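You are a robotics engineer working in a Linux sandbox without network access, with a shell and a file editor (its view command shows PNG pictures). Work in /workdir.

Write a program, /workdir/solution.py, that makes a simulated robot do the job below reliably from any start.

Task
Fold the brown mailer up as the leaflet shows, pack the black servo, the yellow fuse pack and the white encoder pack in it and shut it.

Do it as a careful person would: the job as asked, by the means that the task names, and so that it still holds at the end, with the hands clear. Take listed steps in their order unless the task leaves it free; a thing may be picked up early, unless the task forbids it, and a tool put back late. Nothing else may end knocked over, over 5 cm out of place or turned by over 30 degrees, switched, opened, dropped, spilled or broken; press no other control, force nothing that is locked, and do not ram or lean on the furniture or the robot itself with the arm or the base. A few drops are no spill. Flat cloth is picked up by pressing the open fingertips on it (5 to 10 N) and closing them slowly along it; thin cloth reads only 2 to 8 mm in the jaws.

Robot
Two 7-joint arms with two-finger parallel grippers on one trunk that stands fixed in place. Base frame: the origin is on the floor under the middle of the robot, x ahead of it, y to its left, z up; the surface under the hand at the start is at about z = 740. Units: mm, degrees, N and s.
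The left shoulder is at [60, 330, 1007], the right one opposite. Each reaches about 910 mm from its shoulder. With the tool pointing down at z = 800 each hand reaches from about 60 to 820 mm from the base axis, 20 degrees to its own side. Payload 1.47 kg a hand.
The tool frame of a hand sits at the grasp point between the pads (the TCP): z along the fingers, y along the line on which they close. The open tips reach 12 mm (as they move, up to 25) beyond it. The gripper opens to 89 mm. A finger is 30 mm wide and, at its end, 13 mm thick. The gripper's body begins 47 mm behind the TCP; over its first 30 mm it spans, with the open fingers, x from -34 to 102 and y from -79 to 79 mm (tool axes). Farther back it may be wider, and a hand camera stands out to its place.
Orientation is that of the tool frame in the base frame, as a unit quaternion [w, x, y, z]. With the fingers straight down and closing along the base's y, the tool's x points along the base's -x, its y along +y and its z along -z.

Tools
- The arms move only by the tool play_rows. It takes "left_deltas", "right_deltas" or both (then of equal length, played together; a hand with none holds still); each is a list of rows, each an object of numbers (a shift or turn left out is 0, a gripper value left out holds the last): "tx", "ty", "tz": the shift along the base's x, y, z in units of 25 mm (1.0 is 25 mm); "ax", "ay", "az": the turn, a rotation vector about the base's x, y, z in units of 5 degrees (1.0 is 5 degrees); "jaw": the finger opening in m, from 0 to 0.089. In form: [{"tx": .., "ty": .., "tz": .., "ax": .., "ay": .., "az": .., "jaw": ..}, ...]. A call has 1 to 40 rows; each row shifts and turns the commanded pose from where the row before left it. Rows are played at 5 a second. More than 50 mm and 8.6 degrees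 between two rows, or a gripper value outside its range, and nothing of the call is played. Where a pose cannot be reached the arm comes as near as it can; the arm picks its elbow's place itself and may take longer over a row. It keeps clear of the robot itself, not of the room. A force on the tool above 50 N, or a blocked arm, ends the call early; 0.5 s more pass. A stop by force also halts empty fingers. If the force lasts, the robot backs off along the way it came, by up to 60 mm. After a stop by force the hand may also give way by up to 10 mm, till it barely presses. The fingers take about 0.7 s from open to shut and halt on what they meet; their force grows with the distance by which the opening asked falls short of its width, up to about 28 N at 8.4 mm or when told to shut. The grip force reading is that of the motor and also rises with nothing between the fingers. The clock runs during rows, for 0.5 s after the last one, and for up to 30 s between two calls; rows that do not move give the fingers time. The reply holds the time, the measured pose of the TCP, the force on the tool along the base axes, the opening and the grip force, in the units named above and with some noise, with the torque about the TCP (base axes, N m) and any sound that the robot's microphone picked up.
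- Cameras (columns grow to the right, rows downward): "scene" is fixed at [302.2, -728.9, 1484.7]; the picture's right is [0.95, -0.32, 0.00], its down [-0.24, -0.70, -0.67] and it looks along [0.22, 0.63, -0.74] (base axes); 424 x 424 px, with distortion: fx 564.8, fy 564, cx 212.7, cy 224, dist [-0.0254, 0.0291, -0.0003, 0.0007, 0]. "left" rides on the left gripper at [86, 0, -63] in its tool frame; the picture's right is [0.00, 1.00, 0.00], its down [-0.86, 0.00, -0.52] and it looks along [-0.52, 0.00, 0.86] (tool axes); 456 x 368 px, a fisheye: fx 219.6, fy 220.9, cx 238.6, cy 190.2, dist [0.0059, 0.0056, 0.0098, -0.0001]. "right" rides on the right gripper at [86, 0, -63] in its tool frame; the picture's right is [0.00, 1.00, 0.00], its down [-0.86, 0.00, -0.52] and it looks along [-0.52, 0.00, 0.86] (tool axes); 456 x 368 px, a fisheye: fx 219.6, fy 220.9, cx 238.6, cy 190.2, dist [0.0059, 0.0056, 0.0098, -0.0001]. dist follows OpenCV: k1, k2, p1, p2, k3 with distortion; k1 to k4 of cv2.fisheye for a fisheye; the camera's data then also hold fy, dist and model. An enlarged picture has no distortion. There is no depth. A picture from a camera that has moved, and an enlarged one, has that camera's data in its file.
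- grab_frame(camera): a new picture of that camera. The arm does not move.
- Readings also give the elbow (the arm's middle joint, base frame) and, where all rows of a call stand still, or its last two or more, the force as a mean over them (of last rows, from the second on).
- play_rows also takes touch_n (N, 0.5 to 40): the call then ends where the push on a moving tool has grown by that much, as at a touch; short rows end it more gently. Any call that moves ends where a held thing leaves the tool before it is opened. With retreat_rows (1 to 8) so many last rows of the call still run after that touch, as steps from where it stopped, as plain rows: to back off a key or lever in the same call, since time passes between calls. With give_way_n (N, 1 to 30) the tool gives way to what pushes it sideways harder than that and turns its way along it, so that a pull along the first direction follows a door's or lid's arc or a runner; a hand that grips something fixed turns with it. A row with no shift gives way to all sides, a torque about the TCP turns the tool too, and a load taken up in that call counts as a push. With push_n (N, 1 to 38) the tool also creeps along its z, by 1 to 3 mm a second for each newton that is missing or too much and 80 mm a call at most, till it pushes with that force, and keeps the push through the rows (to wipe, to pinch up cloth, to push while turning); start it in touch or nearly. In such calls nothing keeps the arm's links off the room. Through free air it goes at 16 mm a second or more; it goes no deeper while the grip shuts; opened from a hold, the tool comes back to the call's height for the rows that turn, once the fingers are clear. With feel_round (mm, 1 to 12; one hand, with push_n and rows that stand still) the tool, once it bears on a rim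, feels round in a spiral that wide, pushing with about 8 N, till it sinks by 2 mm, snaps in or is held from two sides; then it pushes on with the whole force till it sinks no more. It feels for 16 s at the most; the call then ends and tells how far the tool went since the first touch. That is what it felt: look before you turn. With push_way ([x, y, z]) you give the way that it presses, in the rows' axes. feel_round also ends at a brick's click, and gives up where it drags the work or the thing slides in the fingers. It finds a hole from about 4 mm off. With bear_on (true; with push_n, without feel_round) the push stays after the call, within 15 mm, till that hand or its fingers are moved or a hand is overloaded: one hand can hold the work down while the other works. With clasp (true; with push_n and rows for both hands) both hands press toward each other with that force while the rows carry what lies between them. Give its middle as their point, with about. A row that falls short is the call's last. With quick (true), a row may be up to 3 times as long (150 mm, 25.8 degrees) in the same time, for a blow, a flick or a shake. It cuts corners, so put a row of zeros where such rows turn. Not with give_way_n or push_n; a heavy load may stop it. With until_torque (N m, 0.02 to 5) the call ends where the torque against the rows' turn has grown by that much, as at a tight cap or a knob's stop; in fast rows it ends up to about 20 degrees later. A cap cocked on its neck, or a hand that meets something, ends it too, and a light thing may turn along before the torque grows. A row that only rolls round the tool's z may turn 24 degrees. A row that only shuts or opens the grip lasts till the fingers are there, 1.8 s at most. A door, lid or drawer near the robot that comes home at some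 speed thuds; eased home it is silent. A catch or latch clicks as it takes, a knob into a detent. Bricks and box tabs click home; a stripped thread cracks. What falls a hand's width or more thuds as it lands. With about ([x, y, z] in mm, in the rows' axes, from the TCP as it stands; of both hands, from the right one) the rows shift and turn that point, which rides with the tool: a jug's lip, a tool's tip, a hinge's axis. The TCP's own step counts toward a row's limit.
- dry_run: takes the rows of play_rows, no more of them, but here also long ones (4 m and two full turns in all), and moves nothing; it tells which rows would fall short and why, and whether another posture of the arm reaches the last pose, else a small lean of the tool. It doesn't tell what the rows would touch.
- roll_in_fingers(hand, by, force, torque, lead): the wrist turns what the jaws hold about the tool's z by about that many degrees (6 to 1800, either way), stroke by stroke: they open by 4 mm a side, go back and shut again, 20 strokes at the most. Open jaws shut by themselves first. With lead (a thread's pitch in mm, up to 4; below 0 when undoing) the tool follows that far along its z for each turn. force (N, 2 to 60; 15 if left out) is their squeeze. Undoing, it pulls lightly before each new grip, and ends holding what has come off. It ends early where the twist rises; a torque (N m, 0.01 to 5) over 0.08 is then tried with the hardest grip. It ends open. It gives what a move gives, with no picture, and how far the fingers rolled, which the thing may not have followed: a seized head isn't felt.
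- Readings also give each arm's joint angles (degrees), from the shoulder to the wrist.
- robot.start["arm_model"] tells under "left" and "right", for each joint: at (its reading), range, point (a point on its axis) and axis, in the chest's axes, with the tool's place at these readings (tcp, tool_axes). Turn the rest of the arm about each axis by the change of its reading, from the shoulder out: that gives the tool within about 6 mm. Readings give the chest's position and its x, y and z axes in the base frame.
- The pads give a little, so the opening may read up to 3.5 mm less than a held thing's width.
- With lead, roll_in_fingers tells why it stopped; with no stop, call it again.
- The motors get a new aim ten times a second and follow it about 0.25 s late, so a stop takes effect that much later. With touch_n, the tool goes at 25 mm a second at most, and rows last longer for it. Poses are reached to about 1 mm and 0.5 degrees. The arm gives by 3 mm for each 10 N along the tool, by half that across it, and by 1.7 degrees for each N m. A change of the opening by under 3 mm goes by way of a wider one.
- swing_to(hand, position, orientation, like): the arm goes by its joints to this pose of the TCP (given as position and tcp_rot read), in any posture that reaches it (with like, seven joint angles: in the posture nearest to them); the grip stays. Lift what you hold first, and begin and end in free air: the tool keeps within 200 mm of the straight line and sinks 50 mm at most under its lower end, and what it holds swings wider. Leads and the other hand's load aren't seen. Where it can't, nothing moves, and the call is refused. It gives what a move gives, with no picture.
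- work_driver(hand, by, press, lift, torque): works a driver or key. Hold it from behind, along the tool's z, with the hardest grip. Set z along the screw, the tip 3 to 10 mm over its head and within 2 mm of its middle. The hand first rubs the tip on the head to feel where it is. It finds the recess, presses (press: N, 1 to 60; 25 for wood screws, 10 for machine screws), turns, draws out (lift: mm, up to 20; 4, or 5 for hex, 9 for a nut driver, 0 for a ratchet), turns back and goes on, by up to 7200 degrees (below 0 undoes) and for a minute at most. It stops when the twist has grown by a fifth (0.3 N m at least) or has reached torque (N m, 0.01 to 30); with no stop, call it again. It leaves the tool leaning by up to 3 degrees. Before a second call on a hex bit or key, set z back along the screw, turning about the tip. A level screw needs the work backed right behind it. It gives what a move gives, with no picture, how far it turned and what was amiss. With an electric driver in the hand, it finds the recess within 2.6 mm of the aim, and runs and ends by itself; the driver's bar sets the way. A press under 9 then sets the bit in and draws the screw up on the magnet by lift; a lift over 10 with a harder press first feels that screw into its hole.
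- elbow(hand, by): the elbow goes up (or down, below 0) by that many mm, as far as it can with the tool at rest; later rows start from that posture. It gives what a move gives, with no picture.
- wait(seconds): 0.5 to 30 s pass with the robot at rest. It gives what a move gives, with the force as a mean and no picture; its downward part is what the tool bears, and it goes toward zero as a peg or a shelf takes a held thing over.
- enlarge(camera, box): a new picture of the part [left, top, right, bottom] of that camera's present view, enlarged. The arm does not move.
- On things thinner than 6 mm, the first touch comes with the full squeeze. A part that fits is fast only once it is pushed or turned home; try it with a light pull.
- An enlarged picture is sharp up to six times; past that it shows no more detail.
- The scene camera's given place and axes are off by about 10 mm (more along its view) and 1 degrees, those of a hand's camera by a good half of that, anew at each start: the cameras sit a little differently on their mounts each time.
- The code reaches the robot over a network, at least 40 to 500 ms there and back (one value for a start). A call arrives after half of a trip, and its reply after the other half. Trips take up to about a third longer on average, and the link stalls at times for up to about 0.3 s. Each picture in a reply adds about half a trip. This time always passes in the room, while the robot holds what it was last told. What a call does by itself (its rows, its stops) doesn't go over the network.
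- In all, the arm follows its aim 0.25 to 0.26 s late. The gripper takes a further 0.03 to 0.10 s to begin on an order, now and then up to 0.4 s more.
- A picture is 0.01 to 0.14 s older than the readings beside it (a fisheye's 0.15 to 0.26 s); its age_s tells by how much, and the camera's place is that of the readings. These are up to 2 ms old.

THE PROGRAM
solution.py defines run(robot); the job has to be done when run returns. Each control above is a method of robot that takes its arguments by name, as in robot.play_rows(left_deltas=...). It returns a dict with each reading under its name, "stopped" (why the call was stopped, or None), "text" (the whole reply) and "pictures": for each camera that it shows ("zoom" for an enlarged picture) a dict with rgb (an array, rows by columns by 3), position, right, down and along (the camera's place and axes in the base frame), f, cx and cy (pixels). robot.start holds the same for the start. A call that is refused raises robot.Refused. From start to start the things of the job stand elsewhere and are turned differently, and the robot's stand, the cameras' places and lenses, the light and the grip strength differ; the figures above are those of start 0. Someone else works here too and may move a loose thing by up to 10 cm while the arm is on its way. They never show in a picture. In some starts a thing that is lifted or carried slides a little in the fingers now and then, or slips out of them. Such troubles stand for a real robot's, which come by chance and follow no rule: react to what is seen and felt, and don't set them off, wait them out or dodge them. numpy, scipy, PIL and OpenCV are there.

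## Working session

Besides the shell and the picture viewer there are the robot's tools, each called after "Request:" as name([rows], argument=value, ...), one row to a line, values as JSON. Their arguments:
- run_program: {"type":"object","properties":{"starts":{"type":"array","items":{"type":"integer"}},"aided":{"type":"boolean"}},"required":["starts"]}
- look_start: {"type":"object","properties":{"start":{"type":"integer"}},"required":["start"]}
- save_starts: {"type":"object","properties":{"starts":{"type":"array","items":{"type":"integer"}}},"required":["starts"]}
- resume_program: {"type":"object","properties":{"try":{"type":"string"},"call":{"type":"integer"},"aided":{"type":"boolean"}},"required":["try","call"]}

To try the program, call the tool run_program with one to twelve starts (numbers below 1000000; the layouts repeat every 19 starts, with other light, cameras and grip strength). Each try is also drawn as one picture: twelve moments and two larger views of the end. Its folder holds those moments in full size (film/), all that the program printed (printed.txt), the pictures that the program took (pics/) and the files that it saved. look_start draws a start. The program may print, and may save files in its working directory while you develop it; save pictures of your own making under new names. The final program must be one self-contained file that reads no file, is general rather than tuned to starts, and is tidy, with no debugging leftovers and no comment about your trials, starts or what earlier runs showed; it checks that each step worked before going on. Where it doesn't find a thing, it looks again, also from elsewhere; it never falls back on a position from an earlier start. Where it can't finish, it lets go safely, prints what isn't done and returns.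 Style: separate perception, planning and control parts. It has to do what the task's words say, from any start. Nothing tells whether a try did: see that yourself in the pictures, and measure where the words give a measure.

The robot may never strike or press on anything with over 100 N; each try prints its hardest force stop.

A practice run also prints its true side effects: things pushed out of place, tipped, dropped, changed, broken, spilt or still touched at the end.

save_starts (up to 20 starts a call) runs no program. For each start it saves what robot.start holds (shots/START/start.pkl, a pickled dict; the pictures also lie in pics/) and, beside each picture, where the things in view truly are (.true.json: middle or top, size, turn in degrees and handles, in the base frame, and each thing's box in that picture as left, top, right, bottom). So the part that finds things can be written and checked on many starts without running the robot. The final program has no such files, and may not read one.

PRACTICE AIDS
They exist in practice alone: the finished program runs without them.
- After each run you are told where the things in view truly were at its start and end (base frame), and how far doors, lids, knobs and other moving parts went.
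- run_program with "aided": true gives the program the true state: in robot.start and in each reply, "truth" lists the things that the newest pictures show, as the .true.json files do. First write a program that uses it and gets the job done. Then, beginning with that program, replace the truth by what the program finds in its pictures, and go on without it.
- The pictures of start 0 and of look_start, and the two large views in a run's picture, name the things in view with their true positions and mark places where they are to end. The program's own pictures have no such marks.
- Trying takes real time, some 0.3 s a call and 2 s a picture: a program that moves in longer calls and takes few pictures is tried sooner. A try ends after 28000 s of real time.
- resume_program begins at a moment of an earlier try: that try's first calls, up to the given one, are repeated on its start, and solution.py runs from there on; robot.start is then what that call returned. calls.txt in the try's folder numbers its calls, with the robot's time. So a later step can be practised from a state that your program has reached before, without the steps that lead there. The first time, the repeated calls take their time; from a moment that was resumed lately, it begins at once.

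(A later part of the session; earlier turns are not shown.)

```bash
cd /workdir; cat src/10_geometry.py src/20_perception.py
```

```text
"""Folds a roll-end mailer from its flat blank, packs three things in it and shuts it.

Units are mm, degrees and N. The mailer's frame has its origin on the table under the middle
of the base panel, with u toward the lid, v to the left and z up.
"""
import itertools
from collections import namedtuple

import cv2
import numpy as np
from scipy.ndimage import median_filter
from scipy.spatial.transform import Rotation


# =============================================================================================
# Geometry and models
# =============================================================================================

X, Y, Z = np.eye(3)
TABLE_Z = 740.0
HANDS = ("left", "right")
SIDE = {"left": 1, "right": -1}
OTHER = {"left": "right", "right": "left"}


class Setback(Exception):
    """A step went wrong in a way that another attempt may mend."""


class Unfinished(Exception):
    """The job can't be carried on."""


def sin(degrees):
    return np.sin(np.radians(degrees))


def cos(degrees):
    return np.cos(np.radians(degrees))


def tan(degrees):
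    return np.tan(np.radians(degrees))


def wrap(degrees, period=360):
    return (degrees + period / 2) % period - period / 2


def ramp(x, keys, values):
    return float(np.interp(x, keys, values))


def unit(vector):
    vector = np.asarray(vector, float)
    return vector / np.linalg.norm(vector, axis=-1, keepdims=True)


def turn(axis, degrees=1.0):
    """Rotation matrix of the rotation vector axis * degrees."""
    return cv2.Rodrigues(np.radians(np.asarray(axis, float) * degrees))[0]


def rotation_vector(matrix):
    return Rotation.from_matrix(matrix).as_rotvec(degrees=True)


def frame(z, x):
    """Right-handed axes with the given z and with x as near to the given one as can be."""
    z = unit(z)
    x = unit(np.asarray(x, float) - z * (z @ x))
    return np.column_stack([x, np.cross(z, x), z])


class Pose(namedtuple("Pose", "p R jaw")):
    """Place and axes of a tool, and the opening of its fingers (None: as it is)."""

    def moved(self, *shift):
        return self._replace(p=self.p + np.ravel(shift))

    def backed(self, distance):
        return self.moved(-self.R[:, 2] * distance)

    def opened(self, jaw):
        return self._replace(jaw=jaw)

    def turned(self, rotation, about):
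        return Pose(about + rotation @ (self.p - about), rotation @ self.R, self.jaw)


# ---- The hands

def camera_way(hand, heading):
    """Where a hand's camera stands: 0 toward the robot, 90 toward the other arm."""
    return np.array([-cos(heading), -SIDE[hand] * sin(heading), 0.0])


def hand_axes(hand, heading=0, ahead=0, outward=0):
    """Axes of a hand that points down, its wrist leaning ahead and to its own side."""
    return frame([-tan(ahead), -SIDE[hand] * tan(outward), -1], camera_way(hand, heading))


def split_axes(hand, R):
    """The lean (a level rotation vector) and the heading that make up a hand's axes."""
    axis = np.cross(-Z, R[:, 2])
    size = np.linalg.norm(axis)
    lean = axis / max(size, 1e-9) * np.degrees(np.arctan2(size, -R[2, 2]))
    x = turn(lean).T @ R[:, 0]
    return lean, np.degrees(np.arctan2(-SIDE[hand] * x[1], -x[0]))


def shoulder_way(hand, point):
    """How far a point lies from the hand's shoulder, seen from above, and at what inward angle."""
    x, y = point[0] - 60, 330 - SIDE[hand] * point[1]
    return np.hypot(x, y), np.degrees(np.arctan2(y, x))


def least_heading(hand, point):
    """The heading at which the wrist's last joint nears its end; it has 330 degrees from there."""
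    return 12 - shoulder_way(hand, point)[1]


def wound(hand, pose):
    """The pose's heading, as counted within the wrist's range."""
    low = least_heading(hand, pose.p) - 15
    return (split_axes(hand, pose.R)[1] - low) % 360 + low


def tip_reach(jaw):
    """How far the fingertips reach beyond the TCP."""
    return ramp(jaw, [0, 15, 30, 45, 60, 75, 89], [24.3, 25.2, 25.0, 23.7, 21.0, 17.3, 12.2])


def tips_at(point, R, jaw=0):
    """The pose that has the point midway between the fingertips."""
    return Pose(np.asarray(point, float) - R[:, 2] * tip_reach(jaw), R, jaw)


def touching(point, R, way, jaw=0):
    """The pose whose foremost fingertip corner, seen along the way, is at the point."""
    corner = np.clip((R.T @ way)[:2] / 0.1, -1, 1) * [15, 6.5 + jaw / 2]
    return tips_at(point - R[:, :2] @ corner, R, jaw)


def hand_blocks(jaw):
    """Corners (low, high) of blocks in the tool frame that enclose a hand."""
    tip, half = tip_reach(jaw), jaw / 2
    finger = [((-15, half, tip - 38), (15, half + 6.5, tip)),
              ((-8, half + 6.5, tip - 48), (8, half + 13, tip - 9)),
              ((-12, half + 2, tip - 68), (12, half + 30, tip - 48)),
              ((-6, 50, -88), (6, 86, -44))]
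    body = [((-20, -50, -78), (28, 50, -48)), ((-56, -45, -152), (37, 45, -78)),
            ((-45, -45, -300), (45, 45, -152)), ((36, -15, -125), (102, 15, -60))]
    blocks = np.array(finger + list(np.array(finger) * [1, -1, 1]) + body, float)
    return blocks.min(axis=1), blocks.max(axis=1)


# ---- The mailer

CARD = 2.8
HEEL = np.array([56.0, 0, 0])
Panel = namedtuple("Panel", "parent hinge axis outline")


def blank_panels():
    """The panels of the flat blank, each with the crease about which it folds up."""
    def both_halves(half):
        return half + [(u, -v) for u, v in reversed(half)]

    panels = {
        "base": Panel(None, (0, 0), Y, both_halves([(-56, 88), (56, 88)])),
        "front wall": Panel("base", (-56, 0), Y, both_halves(
            [(-108, 0.1), (-111.2, 7.8), (-119, 11), (-119, 85), (-56, 85)])),
        "back wall": Panel("base", (56, 0), -Y, both_halves([(56, 85), (119, 85)])),
        "lid": Panel("back wall", (119, 0), -Y, both_halves([(119, 77), (229, 77)])),
        "tuck flap": Panel("lid", (229, 0), -Y, both_halves(
            [(229, 72.3), (266, 72.3), (273.7, 70.8), (280.1, 66.4), (284.5, 60), (286, 52.3)]))}
    ear = [(117, 85), (115.3, 112), (101, 137), (62.5, 137), (59.3, 134), (59.3, 85)]
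    inner = [(54, 158.5), (51, 219), (41, 219), (40, 222.5), (20, 222.5), (19, 219)]
    for hand, s in SIDE.items():
        for name, parent, hinge, outline in (
                ("front ear", "front wall", 85, [(-u, v) for u, v in ear]),
                ("back ear", "back wall", 85, ear),
                ("outer wall", "base", 88, [(-58, 88), (58, 88), (58, 151.5), (-58, 151.5)]),
                ("wall top", f"{hand} outer wall", 151.5,
                 [(-55, 151.5), (55, 151.5), (55, 158.5), (-55, 158.5)]),
                ("inner wall", f"{hand} wall top", 158.5,
                 inner + [(-u, v) for u, v in reversed(inner)]),
                ("lid wing", "lid", 77, [(122, 77), (124, 88), (131, 99), (142, 111), (156, 122),
                                         (169, 130.5), (204, 130.5), (222.5, 77)])):
            panels[f"{hand} {name}"] = Panel(parent, (0, hinge * s), X * s,
                                             [(u, v * s) for u, v in outline])
    return panels


def outline_points(outline, spacing):
    """Points along a closed outline, at the card's middle depth, and the outward normal of each."""
    corners = np.array([(u, v, CARD / 2) for u, v in outline])
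    sides = np.roll(corners, -1, axis=0) - corners
    winding = np.sign(np.cross(corners, sides)[:, 2].sum())
    points, normals = [], []
    for corner, side in zip(corners, sides):
        count = int(np.linalg.norm(side) / spacing + 0.5)
        points += [corner + side * (k + 0.5) / count for k in range(count)]
        normals += [unit(np.cross(side, Z)) * winding for _ in range(count)]
    return np.array(points), np.array(normals)


def rim_points(outline, spacing):
    """The corners of an outline and points between them, at the card's middle depth."""
    corners = np.array([(u, v, CARD / 2) for u, v in outline])
    return np.vstack([np.linspace(a, b, int(np.linalg.norm(b - a) / spacing) + 1, endpoint=False)
                      for a, b in zip(corners, np.roll(corners, -1, axis=0))])


PANELS = blank_panels()
SPRINGY = ["front wall", "back wall", "lid", "tuck flap"] + [
    f"{hand} {name}" for hand in HANDS for name in ("front ear", "back ear", "lid wing")]
PANEL_POINTS = {name: outline_points(panel.outline, 10)[0] for name, panel in PANELS.items()}


class Mailer(dict):
    """State of the mailer: x, y, yaw, each crease's angle, and whether it has rocked onto its lid."""

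    def __missing__(self, key):
        return 0.0

    def but(self, changes):
        return Mailer({**self, **changes})

    @property
    def origin(self):
        return np.array([self["x"], self["y"], TABLE_Z])

    @property
    def axes(self):
        return turn(Z, self["yaw"])

    @property
    def rock(self):
        return turn(Y, self["rocked"] * self["back wall"])

    def toward(self, other, share):
        return self.but({key: self[key] + (other[key] - self[key]) * share for key in ("x", "y", "yaw")})

    def near(self, other, distance, degrees, sideways=None):
        return (abs(self["x"] - other["x"]) < distance and abs(self["yaw"] - other["yaw"]) < degrees
                and abs(self["y"] - other["y"]) < (sideways or distance))

    def folds(self):
        """For each panel, the rotation and shift from the flat blank to the mailer's frame."""
        found = {}
        for name, panel in PANELS.items():
            R, t = found.get(panel.parent, (np.eye(3), np.zeros(3)))
            hinge, fold = np.array([*panel.hinge, CARD / 2]), turn(panel.axis, self[name])
            found[name] = R @ fold, R @ (hinge - fold @ hinge) + t
        return found

    def spot(self, name, u, v, depth=0.0):
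        """A point of a panel, at a depth from its outside, and the panel's axes."""
        R, t = self.folds()[name]
        return R @ [u, v, depth] + t, R

    def placed(self):
        """For each panel, the rotation and shift from the flat blank to the base frame."""
        axes, origin = self.axes @ self.rock, self.origin + self.axes @ (HEEL - self.rock @ HEEL)
        return {name: (axes @ R, axes @ t + origin) for name, (R, t) in self.folds().items()}

    def to_base(self, pose):
        return Pose(self.origin + self.axes @ pose.p, self.axes @ pose.R, pose.jaw)

    def from_base(self, point):
        return self.axes.T @ (point - self.origin)


# ---- The things to pack

BODIES = {"black servo": (40, 36, 20), "yellow fuse pack": (56, 36, 17),
          "white encoder pack": (52, 42, 19)}


def block_corners(place, length, width, height):
    """The upper corners of a block that stands on the table at (x, y, yaw)."""
    corners = np.array([(-1, -1, 2), (1, -1, 2), (1, 1, 2), (-1, 1, 2)]) / 2 * [length, width, height]
    return corners @ turn(Z, place[2]).T + [*place[:2], TABLE_Z]


class Thing(namedtuple("Thing", "name x y yaw size")):
    """A thing at rest; its size is given along its yaw, across it and upward."""

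    @property
    def foot(self):
        return np.array([self.x, self.y, TABLE_Z])

    @property
    def rim(self):
        corners = block_corners((self.x, self.y, self.yaw), *self.size)
        return np.vstack(np.linspace(corners, np.roll(corners, 1, axis=0), 5, endpoint=False))


# =============================================================================================
# Perception
# =============================================================================================

def soft(values, middle, width):
    """-1 well under the middle, +1 well over it."""
    return np.clip((values - middle) / width, -1, 1)


def sample(image, pixels):
    pixels = pixels.astype(np.float32)
    return cv2.remap(image.astype(np.float32), pixels[..., 0], pixels[..., 1], cv2.INTER_LINEAR)


def fill(mask, pixels):
    return cv2.fillPoly(mask, [np.int32(pixels * 16)], 1, shift=4)


def climb(score, start, steps):
    """Pattern search for the highest score near a start."""
    best = np.array(start, float)
    top = score(best)
    for moves in (np.vstack([np.diag(steps), -np.diag(steps)]) / k for k in (1, 2, 4, 8)):
        for _ in range(12):
            value, k = max((score(best + move), k) for k, move in enumerate(moves))
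            if value <= top:
                break
            best, top = best + moves[k], value
    return top, tuple(best)


class Table(namedtuple("Table", "edge slope far left right")):
    """The table's top: the line of its front edge, and how far it is free."""

    def edge_at(self, y):
        return self.edge + self.slope * y

    @property
    def edge_yaw(self):
        return -np.degrees(np.arctan(self.slope))

    def holds(self, spots, margin=0):
        x, y = spots[..., 0], spots[..., 1]
        return ((x > self.edge_at(y) + margin) & (x < self.far - margin)
                & (y > self.right + margin) & (y < self.left - margin))


class View:
    """A hand camera's picture, and the place from which it was taken."""

    COARSE = 4
    FIELD = np.radians(60)

    def __init__(self, hand, picture, poses):
        self.hand, self.poses = hand, poses
        self.given_place = np.array(picture["position"], float)
        self.given_axes = np.column_stack([picture[key] for key in ("right", "down", "along")])
        self.focal = np.array([picture["f"], picture["fy"]])
        self.middle = np.array([picture["cx"], picture["cy"]])
        self.lens = [*picture["dist"][::-1], 1]
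        red, self.light, blue = cv2.split(
            cv2.GaussianBlur(picture["rgb"].astype(np.float32), (0, 0), 0.7) + 2)
        self.tints = np.log(red / self.light), np.log(self.light / blue)

    def mount(self, correction):
        self.place = self.given_place + self.given_axes @ correction[:3]
        self.axes = self.given_axes @ turn(correction[3:])

    def project(self, points):
        local = (points - self.place) @ self.axes
        across = np.maximum(np.hypot(local[..., 0], local[..., 1]), 1e-6)
        angle = np.minimum(np.arctan2(across, local[..., 2]), 1.9)
        stretch = angle * np.polyval(self.lens, angle ** 2) / across
        return local[..., :2] * stretch[..., None] * self.focal + self.middle

    def rays(self, pixels):
        flat = (pixels - self.middle) / self.focal
        across = np.maximum(np.linalg.norm(flat, axis=-1, keepdims=True), 1e-6)
        angles = np.linspace(0, 1.6, 80)
        angle = np.interp(across, angles * np.polyval(self.lens, angles ** 2), angles)
        return np.concatenate([flat / across * np.sin(angle), np.cos(angle)], -1) @ self.axes.T

    def on_level(self, pixels, height=0):
        """Where the pixels' rays meet the level at a height over the table."""
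        rays = self.rays(pixels)
        return self.place + rays * (TABLE_Z + height - self.place[2]) / np.minimum(rays[..., 2:], -1e-6)

    def hits_hand(self, rays, pose):
        low, high = hand_blocks(pose.jaw)
        start, ways = (self.place - pose.p) @ pose.R, (rays @ pose.R)[..., None, :] + 1e-9
        first, last = (low - 2 - start) / ways, (high + 2 - start) / ways
< truncated lines 392-526 >
...ment(views, box):
    """The share of the mailer's outline that the pictures bear out."""
    due, found = np.sum([Silhouette(view, box, 4).tally() for view in views], axis=0)
    return found / (due + 5)


def search(views, box, reach, degrees):
    """The few places around the given one at which the mailer covers most card."""
    rims = (RIMS.placed(box) - box.origin) @ box.axes

    def score(place):
        return cover(views, rims @ turn(Z, place[2]).T + [*place[:2], TABLE_Z])

    shifts = np.arange(-reach, reach + 1, 20)
    places = [(box["x"] + x, box["y"] + y, box["yaw"] + yaw) for x in shifts for y in shifts
              for yaw in range(-degrees, degrees + 1, 10)]
    found = sorted(climb(score, place, [10, 10, 5]) for place in sorted(places, key=score)[-8:])
    boxes = []
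    for _, place in reversed(found):
        other = box.but(dict(zip(("x", "y", "yaw"), place)))
        if not any(other.near(known, 8, 4) for known in boxes):
            boxes.append(other)
    return boxes[:3]


def scan(views, box, creases):
    """Tries each of the creases through its range; a change has to be borne out clearly."""
    for crease in creases:
        angles = {"front wall": (0, 111), "back wall": (0, 101), "lid": (0, 111)}.get(crease, (-15, 121))
        choices = [box] + [box.but({crease: angle}) for angle in range(*angles, 5)]
        if crease == "rocked":
            choices = [box, box.but({crease: 1 - box[crease]})]
        scores = [cover(views, RIMS.placed(choice)) - 0.25 * abs(choice[crease] - box[crease])
                  for choice in choices]
        if max(scores) > scores[0] + 6:
            box = choices[int(np.argmax(scores))]
    return box


# ---- The things to pack

class Evidence:
    """How much each pixel of a view speaks for one of the things."""

    def __init__(self, view, name, box):
        self.view, self.name = view, name
        rims, raised = RIMS.placed(box), np.zeros(view.light.shape, np.uint8)
        for panel in np.split(rims, RIMS.breaks):
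            if panel[:, 2].max() > TABLE_Z + 12:
                fill(raised, view.project(panel))
        self.open = view.usable & (cv2.dilate(raised, np.ones((5, 5))) == 0)
        self.ground = self.open & view.on_table
        self.shades = np.log(view.light), view.yellow
        light = view.light / self.shaped(view.light * self.ground + 1, cv2.MORPH_CLOSE, 75)
        self.label = np.maximum(soft(light, 0.6, 0.15), 0.7 * soft(view.red, 0.7, 0.2) - 0.3) * self.open
        self.body = self.colour(light) * self.open

    def shaped(self, image, how, millimetres):
        size = int(millimetres * self.view.focal[0] / (self.view.place[2] - TABLE_Z) / 2) * 2 + 1
        return cv2.morphologyEx(image.astype(np.float32), how, np.ones((size, size), np.uint8))

    def colour(self, light):
        red, yellow = self.view.red, self.view.yellow
        if self.name == "black servo":
            return np.maximum(soft(-light, -0.45, 0.12), soft(red, 0.7, 0.2))
        lit = self.shaped(self.view.light, cv2.MORPH_CLOSE, 8)
        grey = self.ground & (red < 0.1) & (light > 0.55)
        bright = soft(lit / self.shaped(np.where(grey, lit, 999), cv2.MORPH_OPEN, 80), 1.17, 0.12)
        if self.name == "yellow fuse pack":
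            body = np.minimum(soft(yellow - red, 0.35, 0.2), soft(red, 0, 0.04))
            body = np.where(red < 0.1, np.maximum(body, np.minimum(bright, 0)), body)
        else:
            body = np.minimum(bright, soft(-yellow, -0.2, 0.1))
        body = np.minimum(np.maximum(body, soft(-yellow, 0.2, 0.12)), soft(light, 0.15, 0.1))
        return self.shaped(body, cv2.MORPH_CLOSE, 9)

    def score(self, place, size):
        """How well a block of this size at this place matches the colours; about 1 at best."""
        def pixels(*sides):
            return self.view.project(block_corners(place, *sides))

        def hull(margin):
            corners = [pixels(size[0] + margin, size[1] + margin, height) for height in (0, size[2])]
            return cv2.convexHull(np.float32(np.vstack(corners)))[:, 0]

        top, wide = pixels(*size), hull(12)
        low = np.clip(wide.min(0), 0, np.array(self.body.shape[::-1]) - 2).astype(int)
        high = np.clip(wide.max(0), low + 2, 2000).astype(int)
        body, label, shown = (image[low[1]:high[1] + 1, low[0]:high[0] + 1]
                              for image in (self.body, self.label, self.open))
        in_top, in_hull, in_wide, in_label = (fill(np.zeros(body.shape, np.uint8), polygon - low) > 0
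                                              for polygon in (top, hull(0), wide, pixels(size[0], 8, size[2])))
        if self.name == "black servo" and size == BODIES[self.name]:
            body = np.where(in_label, 0.6 + label, np.where(in_top, np.maximum(body, -0.3), body))
        sides = 0.2 if self.name == "white encoder pack" else 1
        total = (body[in_top].sum() + sides * np.maximum(body[in_hull & ~in_top], -0.5).sum()
                 - np.maximum(body[in_wide & ~in_hull], 0).sum())
        area = sides * cv2.contourArea(hull(0)) + (1 - sides) * cv2.contourArea(np.float32(top)) + 30
        return total / area * min(1, (in_wide & shown).sum() / cv2.contourArea(wide)) ** 2

    def outline(self, place, size):
        """How sharply the sides of the block's top stand out; 1 at best."""
        def along(margin):
            corners = block_corners(place, size[0] + margin, size[1] + margin, size[2])
            return self.view.project(np.linspace(corners, np.roll(corners, 1, axis=0), 12)[1:-1])

        inside, outside = along(-3), along(3)
        steps = sum(np.abs(sample(shade, inside) - sample(shade, outside)) for shade in self.shades)
        return float(np.tanh(steps / 0.4).mean())

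    def printed(self, place, size):
        """How surely the block's top bears print or a label."""
        inner = self.view.project(block_corners(place, size[0] - 8, size[1] - 8, size[2]))
        shade = sample(self.shades[0], np.linspace(*np.linspace(inner[:2], inner[:1:-1], 15).swapaxes(0, 1), 15))
        return float(np.clip((shade - cv2.blur(shade, (5, 5))).std() / 0.04, 0, 1))

    def matches(self, sizes):
        """Fits the thing to each blob of its colours on the table."""
        blobs = cv2.morphologyEx(np.uint8((self.body > 0) & self.ground), cv2.MORPH_OPEN, np.ones((3, 3)))
        _, _, stats, middles = cv2.connectedComponentsWithStats(blobs)
        view, spots = self.view, self.view.on_level(middles, 14)
        areas = stats[:, cv2.CC_STAT_AREA] * np.square((spots - view.place) / view.focal[0]).sum(1)
        areas[(view.rays(middles) @ view.axes[:, 2] < cos(48)) | (areas > 12000)] = 0
        for k, size in itertools.product([k for k in np.argsort(-areas)[:4] if areas[k] > 250], sizes):
            def score(place):
                return self.score(place, size) + self.outline(place, size) * 0.7

            spot = spots[k]
            starts = sorted(((*spot[:2], yaw) for yaw in range(0, 180, 15)), key=score)[-3:]
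            _, place = max(climb(score, start, [5, 5, 8]) for start in starts)
            outline = self.outline(place, size)
            trust = max(self.printed(place, size), ramp(outline, [0.35, 0.62], [0, 0.9]))
            yield (min(self.score(place, size), 0.8) + outline / 2) * trust, Thing(self.name, *place, size)


def area_in_box(view, box, name):
    """How many square mm of the thing's colour show through the box's opening."""
    u, v = np.meshgrid(np.arange(-50, 51, 2.0), np.arange(-76, 77, 2.0))
    pixels = view.project(np.dstack([u, v, np.full_like(u, 21)]) @ box.axes.T + box.origin)
    eye = box.from_base(view.place)
    to_rim = 44 / (eye[2] - 21)
    shown = ((np.abs(u + (eye[0] - u) * to_rim) < 54) & (np.abs(v + (eye[1] - v) * to_rim) < 80)
             & (sample(view.usable, pixels) > 0.9))
    red, yellow, light = (sample(image, pixels) for image in (view.red, view.yellow, view.light))
    light /= np.percentile(view.light[view.usable], 60)
    if name == "black servo":
        found = light < 0.2
    elif name == "yellow fuse pack":
        found = (yellow - red > 0.6) & (light > 0.35)
    else:
        white = np.uint8((red < 0.13) & (yellow < 0.25) & (light > 0.4) & shown)
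        white = cv2.morphologyEx(white, cv2.MORPH_CLOSE, np.ones((3, 3)))
        found = cv2.morphologyEx(white, cv2.MORPH_OPEN, np.ones((9, 9))) > 0
    return 4 * (found & shown).sum()


class Eyes:
    """Takes pictures with the hand cameras and finds the table, the mailer and the things."""

    GROUND = np.dstack(np.meshgrid(np.arange(180, 1050, 3.0), np.arange(-750, 751, 3.0), indexing="ij")
                       + (np.full((290, 501), TABLE_Z),))

    def __init__(self, robot, arms):
        self.robot, self.arms = robot, arms
        self.mounts = {hand: np.zeros(6) for hand in HANDS}
        self.whites = {hand: np.zeros(2) for hand in HANDS}
        self.table = None

    def views(self, hands):
        poses = {hand: self.arms.pose(hand) for hand in HANDS}
        return self.prepared([View(hand, self.robot.grab_frame(camera=hand)["pictures"][hand], poses)
                              for hand in hands])

    def prepared(self, views):
        for view in views:
            view.prepare(self.mounts[view.hand], self.whites[view.hand], self.table)
        return views

    def from_above(self, views, image):
        """A map of the table's level: the mean of what the views see there, or NaN."""
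        pixels = [view.project(self.GROUND) for view in views]
        seen = [sample(view.usable, p) > 0.9 for view, p in zip(views, pixels)]
        total = sum(sample(image(view), p) * s for view, p, s in zip(views, pixels, seen))
        return np.where(sum(seen) > 0, total / np.maximum(sum(seen), 1), np.nan)

    def find_blank(self, views):
        """Takes the table's grey as white, then finds the flat blank as the largest piece of card."""
        ahead = (np.abs(self.GROUND[..., 0] - 570) < 120) & (np.abs(self.GROUND[..., 1]) < 450)
        for view in views:
            self.whites[view.hand] = [np.nanpercentile(self.from_above([view], lambda v: v.tints[k])[ahead], 30)
                                      for k in range(2)]
        self.table = None
        card = self.from_above(self.prepared(views), lambda view: view.card) > 0.2
        count, _, stats, middles = cv2.connectedComponentsWithStats(cv2.erode(np.uint8(card), np.ones((9, 9))))
        if count < 2:
            raise Setback("the blank isn't to be seen")
        column, row = middles[1 + stats[1:, cv2.CC_STAT_AREA].argmax()].astype(int)
        x, y, _ = self.GROUND[row, column]
        box = search(views, Mailer(x=x - 45, y=y, yaw=0), 80, 70)[0]
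        return refine(views, box, {"x": 20, "y": 20, "yaw": 10})

    def calibrate(self, views, box):
        """Finds how the cameras sit, from the blank as seen with the hands turned two ways."""
        for _ in range(2):
            box = refine(views, box, {"x": 20, "y": 20, "yaw": 10}, self.mounts)
        self.table = self.find_table(self.prepared(views), box)
        if min(agreement([view], box) for view in self.prepared(views)) < 0.6:
            raise Setback("the pictures of the blank don't agree")
        return box

    def find_table(self, views, box):
        def grey(view):
            return np.minimum(soft(-np.abs(view.red), -0.11, 0.04), soft(-view.yellow, -0.4, 0.1))

        def bound(profile, start, way, least):
            profile = median_filter(profile, 51, mode="nearest")[start::way]
            return start + way * np.append(np.flatnonzero(profile < least), len(profile) - 1)[0]

        xs, ys = self.GROUND[:, 0, 0], self.GROUND[0, :, 1]
        blank = RIMS.drawn((RIMS.placed(box)[:, 1::-1] - [ys[0], xs[0]]) / 3, self.GROUND.shape[:2])
        free = cv2.dilate(blank, np.ones((7, 7))) == 0
        over = np.where(free, self.from_above([view for view in views if view.place[2] < 1030], grey), np.nan)
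        rise = np.nan_to_num(np.roll(over, -2, axis=0) - np.roll(over, 2, axis=0))
        rise[xs > box["x"]] = 0

        def along_edge(line):
            rows = (line[0] + ys * tan(line[1]) - xs[0]) / 3
            return float(sample(rise, np.dstack([np.arange(len(ys)), rows])).sum())

        lines = itertools.product(np.arange(xs[0], box["x"], 3), range(-6, 7))
        strength, (edge, angle) = climb(along_edge, max(lines, key=along_edge), [2, 0.5])
        if strength < 60:
            raise Setback("the table's edge isn't to be seen")
        top = np.where(free, self.from_above(views, grey), np.nan)
        seen, row = ~np.isnan(top), int((box["x"] - xs[0]) / 3)
        band, strip = (xs > edge + 30) & (xs < edge + 330), np.abs(ys) < 150
        across = (np.nansum(top[band], axis=0) + 10) / (seen[band].sum(0) + 10)
        ahead = (np.nansum(top[:, strip], axis=1) + 25) / (seen[:, strip].sum(1) + 25)
        sides = [ys[bound(across, len(ys) // 2, way, 0.1)] for way in (1, -1)]
        return Table(edge, tan(angle), xs[bound(ahead, row + 80, 1, 0.7)] - 50, *sides)

    def track(self, box, loose):
        """The mailer's state now, given what is expected and which creases may be far from it."""
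        def fitted(start):
            start = scan(views, start, loose * min(len(loose), 2))
            leeway = {"x": 10, "y": 10, "yaw": 5}
            leeway.update({crease: 1.5 for crease in SPRINGY if start[crease]})
            leeway.update({crease: 8 for crease in loose if crease != "rocked"})
            found = refine(views, start, leeway)
            return agreement(views, found), found

        views = self.views(HANDS)
        share, found = fitted(box)
        if share < 0.75:
            starts = [box]
            if "rocked" in loose and box["back wall"] > 0:
                starts.append(box.but({"rocked": 1 - box["rocked"]}))
            fits = [fitted(other) for start in starts for other in search(views, start, 120, 30)]
            share, found = max([(share + 0.05, found)] + fits, key=lambda fit: fit[0])
        if share < 0.5:
            raise Setback("the mailer isn't to be made out")
        return found

    def find_thing(self, name, views, box):
        """The thing on the table, as the nearest view that shows it well has it, or None."""
        a, b, c = BODIES[name]
        matches, evidence = [], [Evidence(view, name, box) for view in views]
        for sizes, doubt in (([(a, b, c)], 0), ([(a, c, b), (b, c, a)], 0.15)):
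            matches += [(merit - doubt - np.linalg.norm(thing.foot - seen.view.place) / 1000, thing)
                        for seen in evidence for merit, thing in seen.matches(sizes)
                        if merit - doubt > (0.88 if name == "black servo" else 0.58)]
            if matches and (len(views) > 1 or max(matches)[0] > 0.85):
                break
        return max(matches)[1] if matches else None

    def is_packed(self, name, box):
        return max(area_in_box(view, box, name) for view in self.views(HANDS)) > 500
```

```bash
cd /workdir; sed -n 88,232p src/20_perception.py
```

```text
        return self.place + rays * (TABLE_Z + height - self.place[2]) / np.minimum(rays[..., 2:], -1e-6)

    def hits_hand(self, rays, pose):
        low, high = hand_blocks(pose.jaw)
        start, ways = (self.place - pose.p) @ pose.R, (rays @ pose.R)[..., None, :] + 1e-9
        first, last = (low - 2 - start) / ways, (high + 2 - start) / ways
        enters, leaves = np.minimum(first, last).max(-1), np.maximum(first, last).min(-1)
        return ((enters < leaves) & (enters > 15)).any(-1)

    def prepare(self, correction, white, table):
        """Works out which pixels tell something, and how much each speaks for card."""
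        def enlarged(mask):
            return cv2.resize(np.float32(mask), self.light.shape[::-1]) > 0.9

        self.mount(correction)
        rows, columns = np.array(self.light.shape) // self.COARSE
        pixels = (np.dstack(np.meshgrid(range(columns), range(rows))) + 0.5) * self.COARSE - 0.5
        rays = self.rays(pixels)
        hidden = np.any([self.hits_hand(rays, pose) for pose in self.poses.values()], axis=0)
        self.usable = enlarged((rays @ self.axes[:, 2] > np.cos(self.FIELD)) & ~hidden)
        self.on_table = enlarged(table.holds(self.on_level(pixels)) if table else np.zeros_like(hidden))
        self.red, self.yellow = self.tints[0] - white[0], self.tints[1] - white[1]
        card = soft(self.red - 0.1 * np.clip(self.yellow, 0, 0.6), 0.075, 0.05)
        card = np.where(self.on_table, card, np.minimum(0.4 * soft(-self.red, -0.35, 0.05), card))
        self.card = card * self.usable * ((self.yellow < 1) | (card < 0))
        self.coarse_card = cv2.resize(self.card, (columns, rows), interpolation=cv2.INTER_AREA)

    def coarse(self, pixels):
        return (pixels + 0.5) / self.COARSE - 0.5


# ---- Fitting the mailer's model to pictures

class Outlines:
    """Points of all panels, so that they can be placed and drawn in one go."""

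    def __init__(self, points):
        self.points = np.vstack(points)
        self.panel = np.repeat(range(len(points)), list(map(len, points)))
        self.breaks = np.cumsum(list(map(len, points)))[:-1]

    def placed(self, box):
        R, t = map(np.array, zip(*box.placed().values()))
        return np.einsum("nij,nj->ni", R[self.panel], self.points) + t[self.panel]

    def drawn(self, pixels, shape):
        mask = np.zeros(shape, np.uint8)
        for polygon in np.split(pixels, self.breaks):
            fill(mask, polygon)
        return mask


RIMS = Outlines([rim_points(panel.outline, 25) for panel in PANELS.values()])
EDGES = [Outlines([outline_points(panel.outline, 7)[0] + shift(outline_points(panel.outline, 7)[1])
                   for panel in PANELS.values()])
         for shift in (lambda n: -Z * CARD / 2, lambda n: Z * CARD / 2,
                       lambda n: np.cross(n, Z) - Z * CARD / 2)]


def cover(views, points):
    """How much of what looks like card the mailer covers, with its rims at these points."""
    return sum(float(view.coarse_card[RIMS.drawn(view.coarse(view.project(points)),
                                                 view.coarse_card.shape) > 0].sum()) for view in views)


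class Silhouette:
    """Points of the mailer's outline in one view, each matched with a nearby edge of card."""

    def __init__(self, view, box, reach):
        self.view = view
        points = [edges.placed(box) for edges in EDGES]
        outer, inner, beside = map(view.project, points)
        normal = unit((beside - outer)[:, ::-1] * [1, -1] + 1e-9)
        index, normal = np.tile(np.arange(len(outer)), 2), np.vstack([normal, -normal])
        face = ((inner - outer)[index] * normal).sum(1) > 0
        pixel = np.where(face[:, None], inner[index], outer[index])
        scale = np.hypot(1, view.focal[0] / np.linalg.norm(points[0] - view.place, axis=1))[index]

        def at(image, steps):
            return sample(image, pixel[:, None] + (normal * scale[:, None])[:, None]
                          * np.reshape(steps, (1, -1, 1)))

        covered = RIMS.drawn(view.project(RIMS.placed(box)), view.light.shape)
        keep = (at(covered, [1.5, 3]).max(1) < 0.5) & (at(view.usable, [-2, 3]).min(1) > 0.5)
        if not keep.any():
            keep[0] = True
        self.index, self.face = index[keep], face[keep]
        pixel, normal, scale = pixel[keep], normal[keep], scale[keep]
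        steps = np.arange(-reach - 2, reach + 2.1, 0.5)
        red = at(np.clip(view.red, -0.1, 0.3), steps)
        means = sum(red[:, k:len(steps) - 3 + k] for k in range(4)) / 4
        drop = (means[:, :-5] - means[:, 5:]) * (at(view.usable, steps[8:]) > 0.5)
        merit = np.maximum(drop, 0) * np.exp(-(steps[4:-4] / reach) ** 2 / 2)
        peak = merit * (np.abs(steps[4:-4] - steps[4:-4][merit.argmax(1), None]) < 1.1)
        peak = np.maximum(peak - 0.7 * merit.max(1, keepdims=True), 0) + 1e-12
        self.offset = peak @ steps[4:-4] / peak.sum(1)
        self.on_table = at(view.on_table, [3])[:, 0] > 0.5
        over_floor = ~self.on_table & (at(view.red, steps).max(1) > 0.35)
        self.weight = np.clip((drop.max(1) - 0.03) / 0.06, 0, 1) * ~over_floor
        self.target, self.gauge = pixel + normal * (self.offset * scale)[:, None], normal / scale[:, None]

    def misses(self, outer, inner):
        points = np.where(self.face[:, None], inner[self.index], outer[self.index])
        return ((self.view.project(points) - self.target) * self.gauge).sum(1)

    def tally(self):
        """How many points should show against the table, and how many of them do."""
        return self.on_table.sum(), (self.on_table & (self.weight > 0.4) & (np.abs(self.offset) < 1.8)).sum()


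def refine(views, box, leeway, mounts=None):
    """Fits the values named in leeway, and the cameras' mounts if given, to the edges of card."""
    sigma = np.array([*leeway.values()] + ([6] * 3 + [0.7] * 3) * 2 * bool(mounts))
    change = np.zeros(len(sigma))

    def changed(by):
        if mounts:
            mounts.update(zip(HANDS, by[len(leeway):].reshape(2, 6)))
            for view in views:
                view.mount(mounts[view.hand])
        return box.but({key: box[key] + float(value) for key, value in zip(leeway, by)})

    def misses(by):
        state = changed(by)
        faces = [edges.placed(state) for edges in EDGES[:2]]
        return np.concatenate([outline.misses(*faces) for outline in outlines])

    for reach in (10, 10, 7, 5, 4, 3):
        outlines = [Silhouette(view, changed(change), reach) for view in views]
        weight = np.concatenate([outline.weight for outline in outlines]) / 3
        miss, step = misses(change), np.zeros(len(sigma))
        slopes = np.column_stack([(misses(change + d) - miss) / 0.1 for d in np.eye(len(sigma)) * 0.1])
        for _ in range(5):
            weighted = slopes.T * weight / (1 + ((miss + slopes @ step) * 4 / reach) ** 2)
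            step = -np.linalg.solve(weighted @ slopes + np.diag(sigma ** -2.0),
                                    weighted @ miss + change / sigma ** 2)
        change += step
    return changed(change)


def agreement(views, box):
    """The share of the mailer's outline that the pictures bear out."""
    due, found = np.sum([Silhouette(view, box, 4).tally() for view in views], axis=0)
    return found / (due + 5)
```

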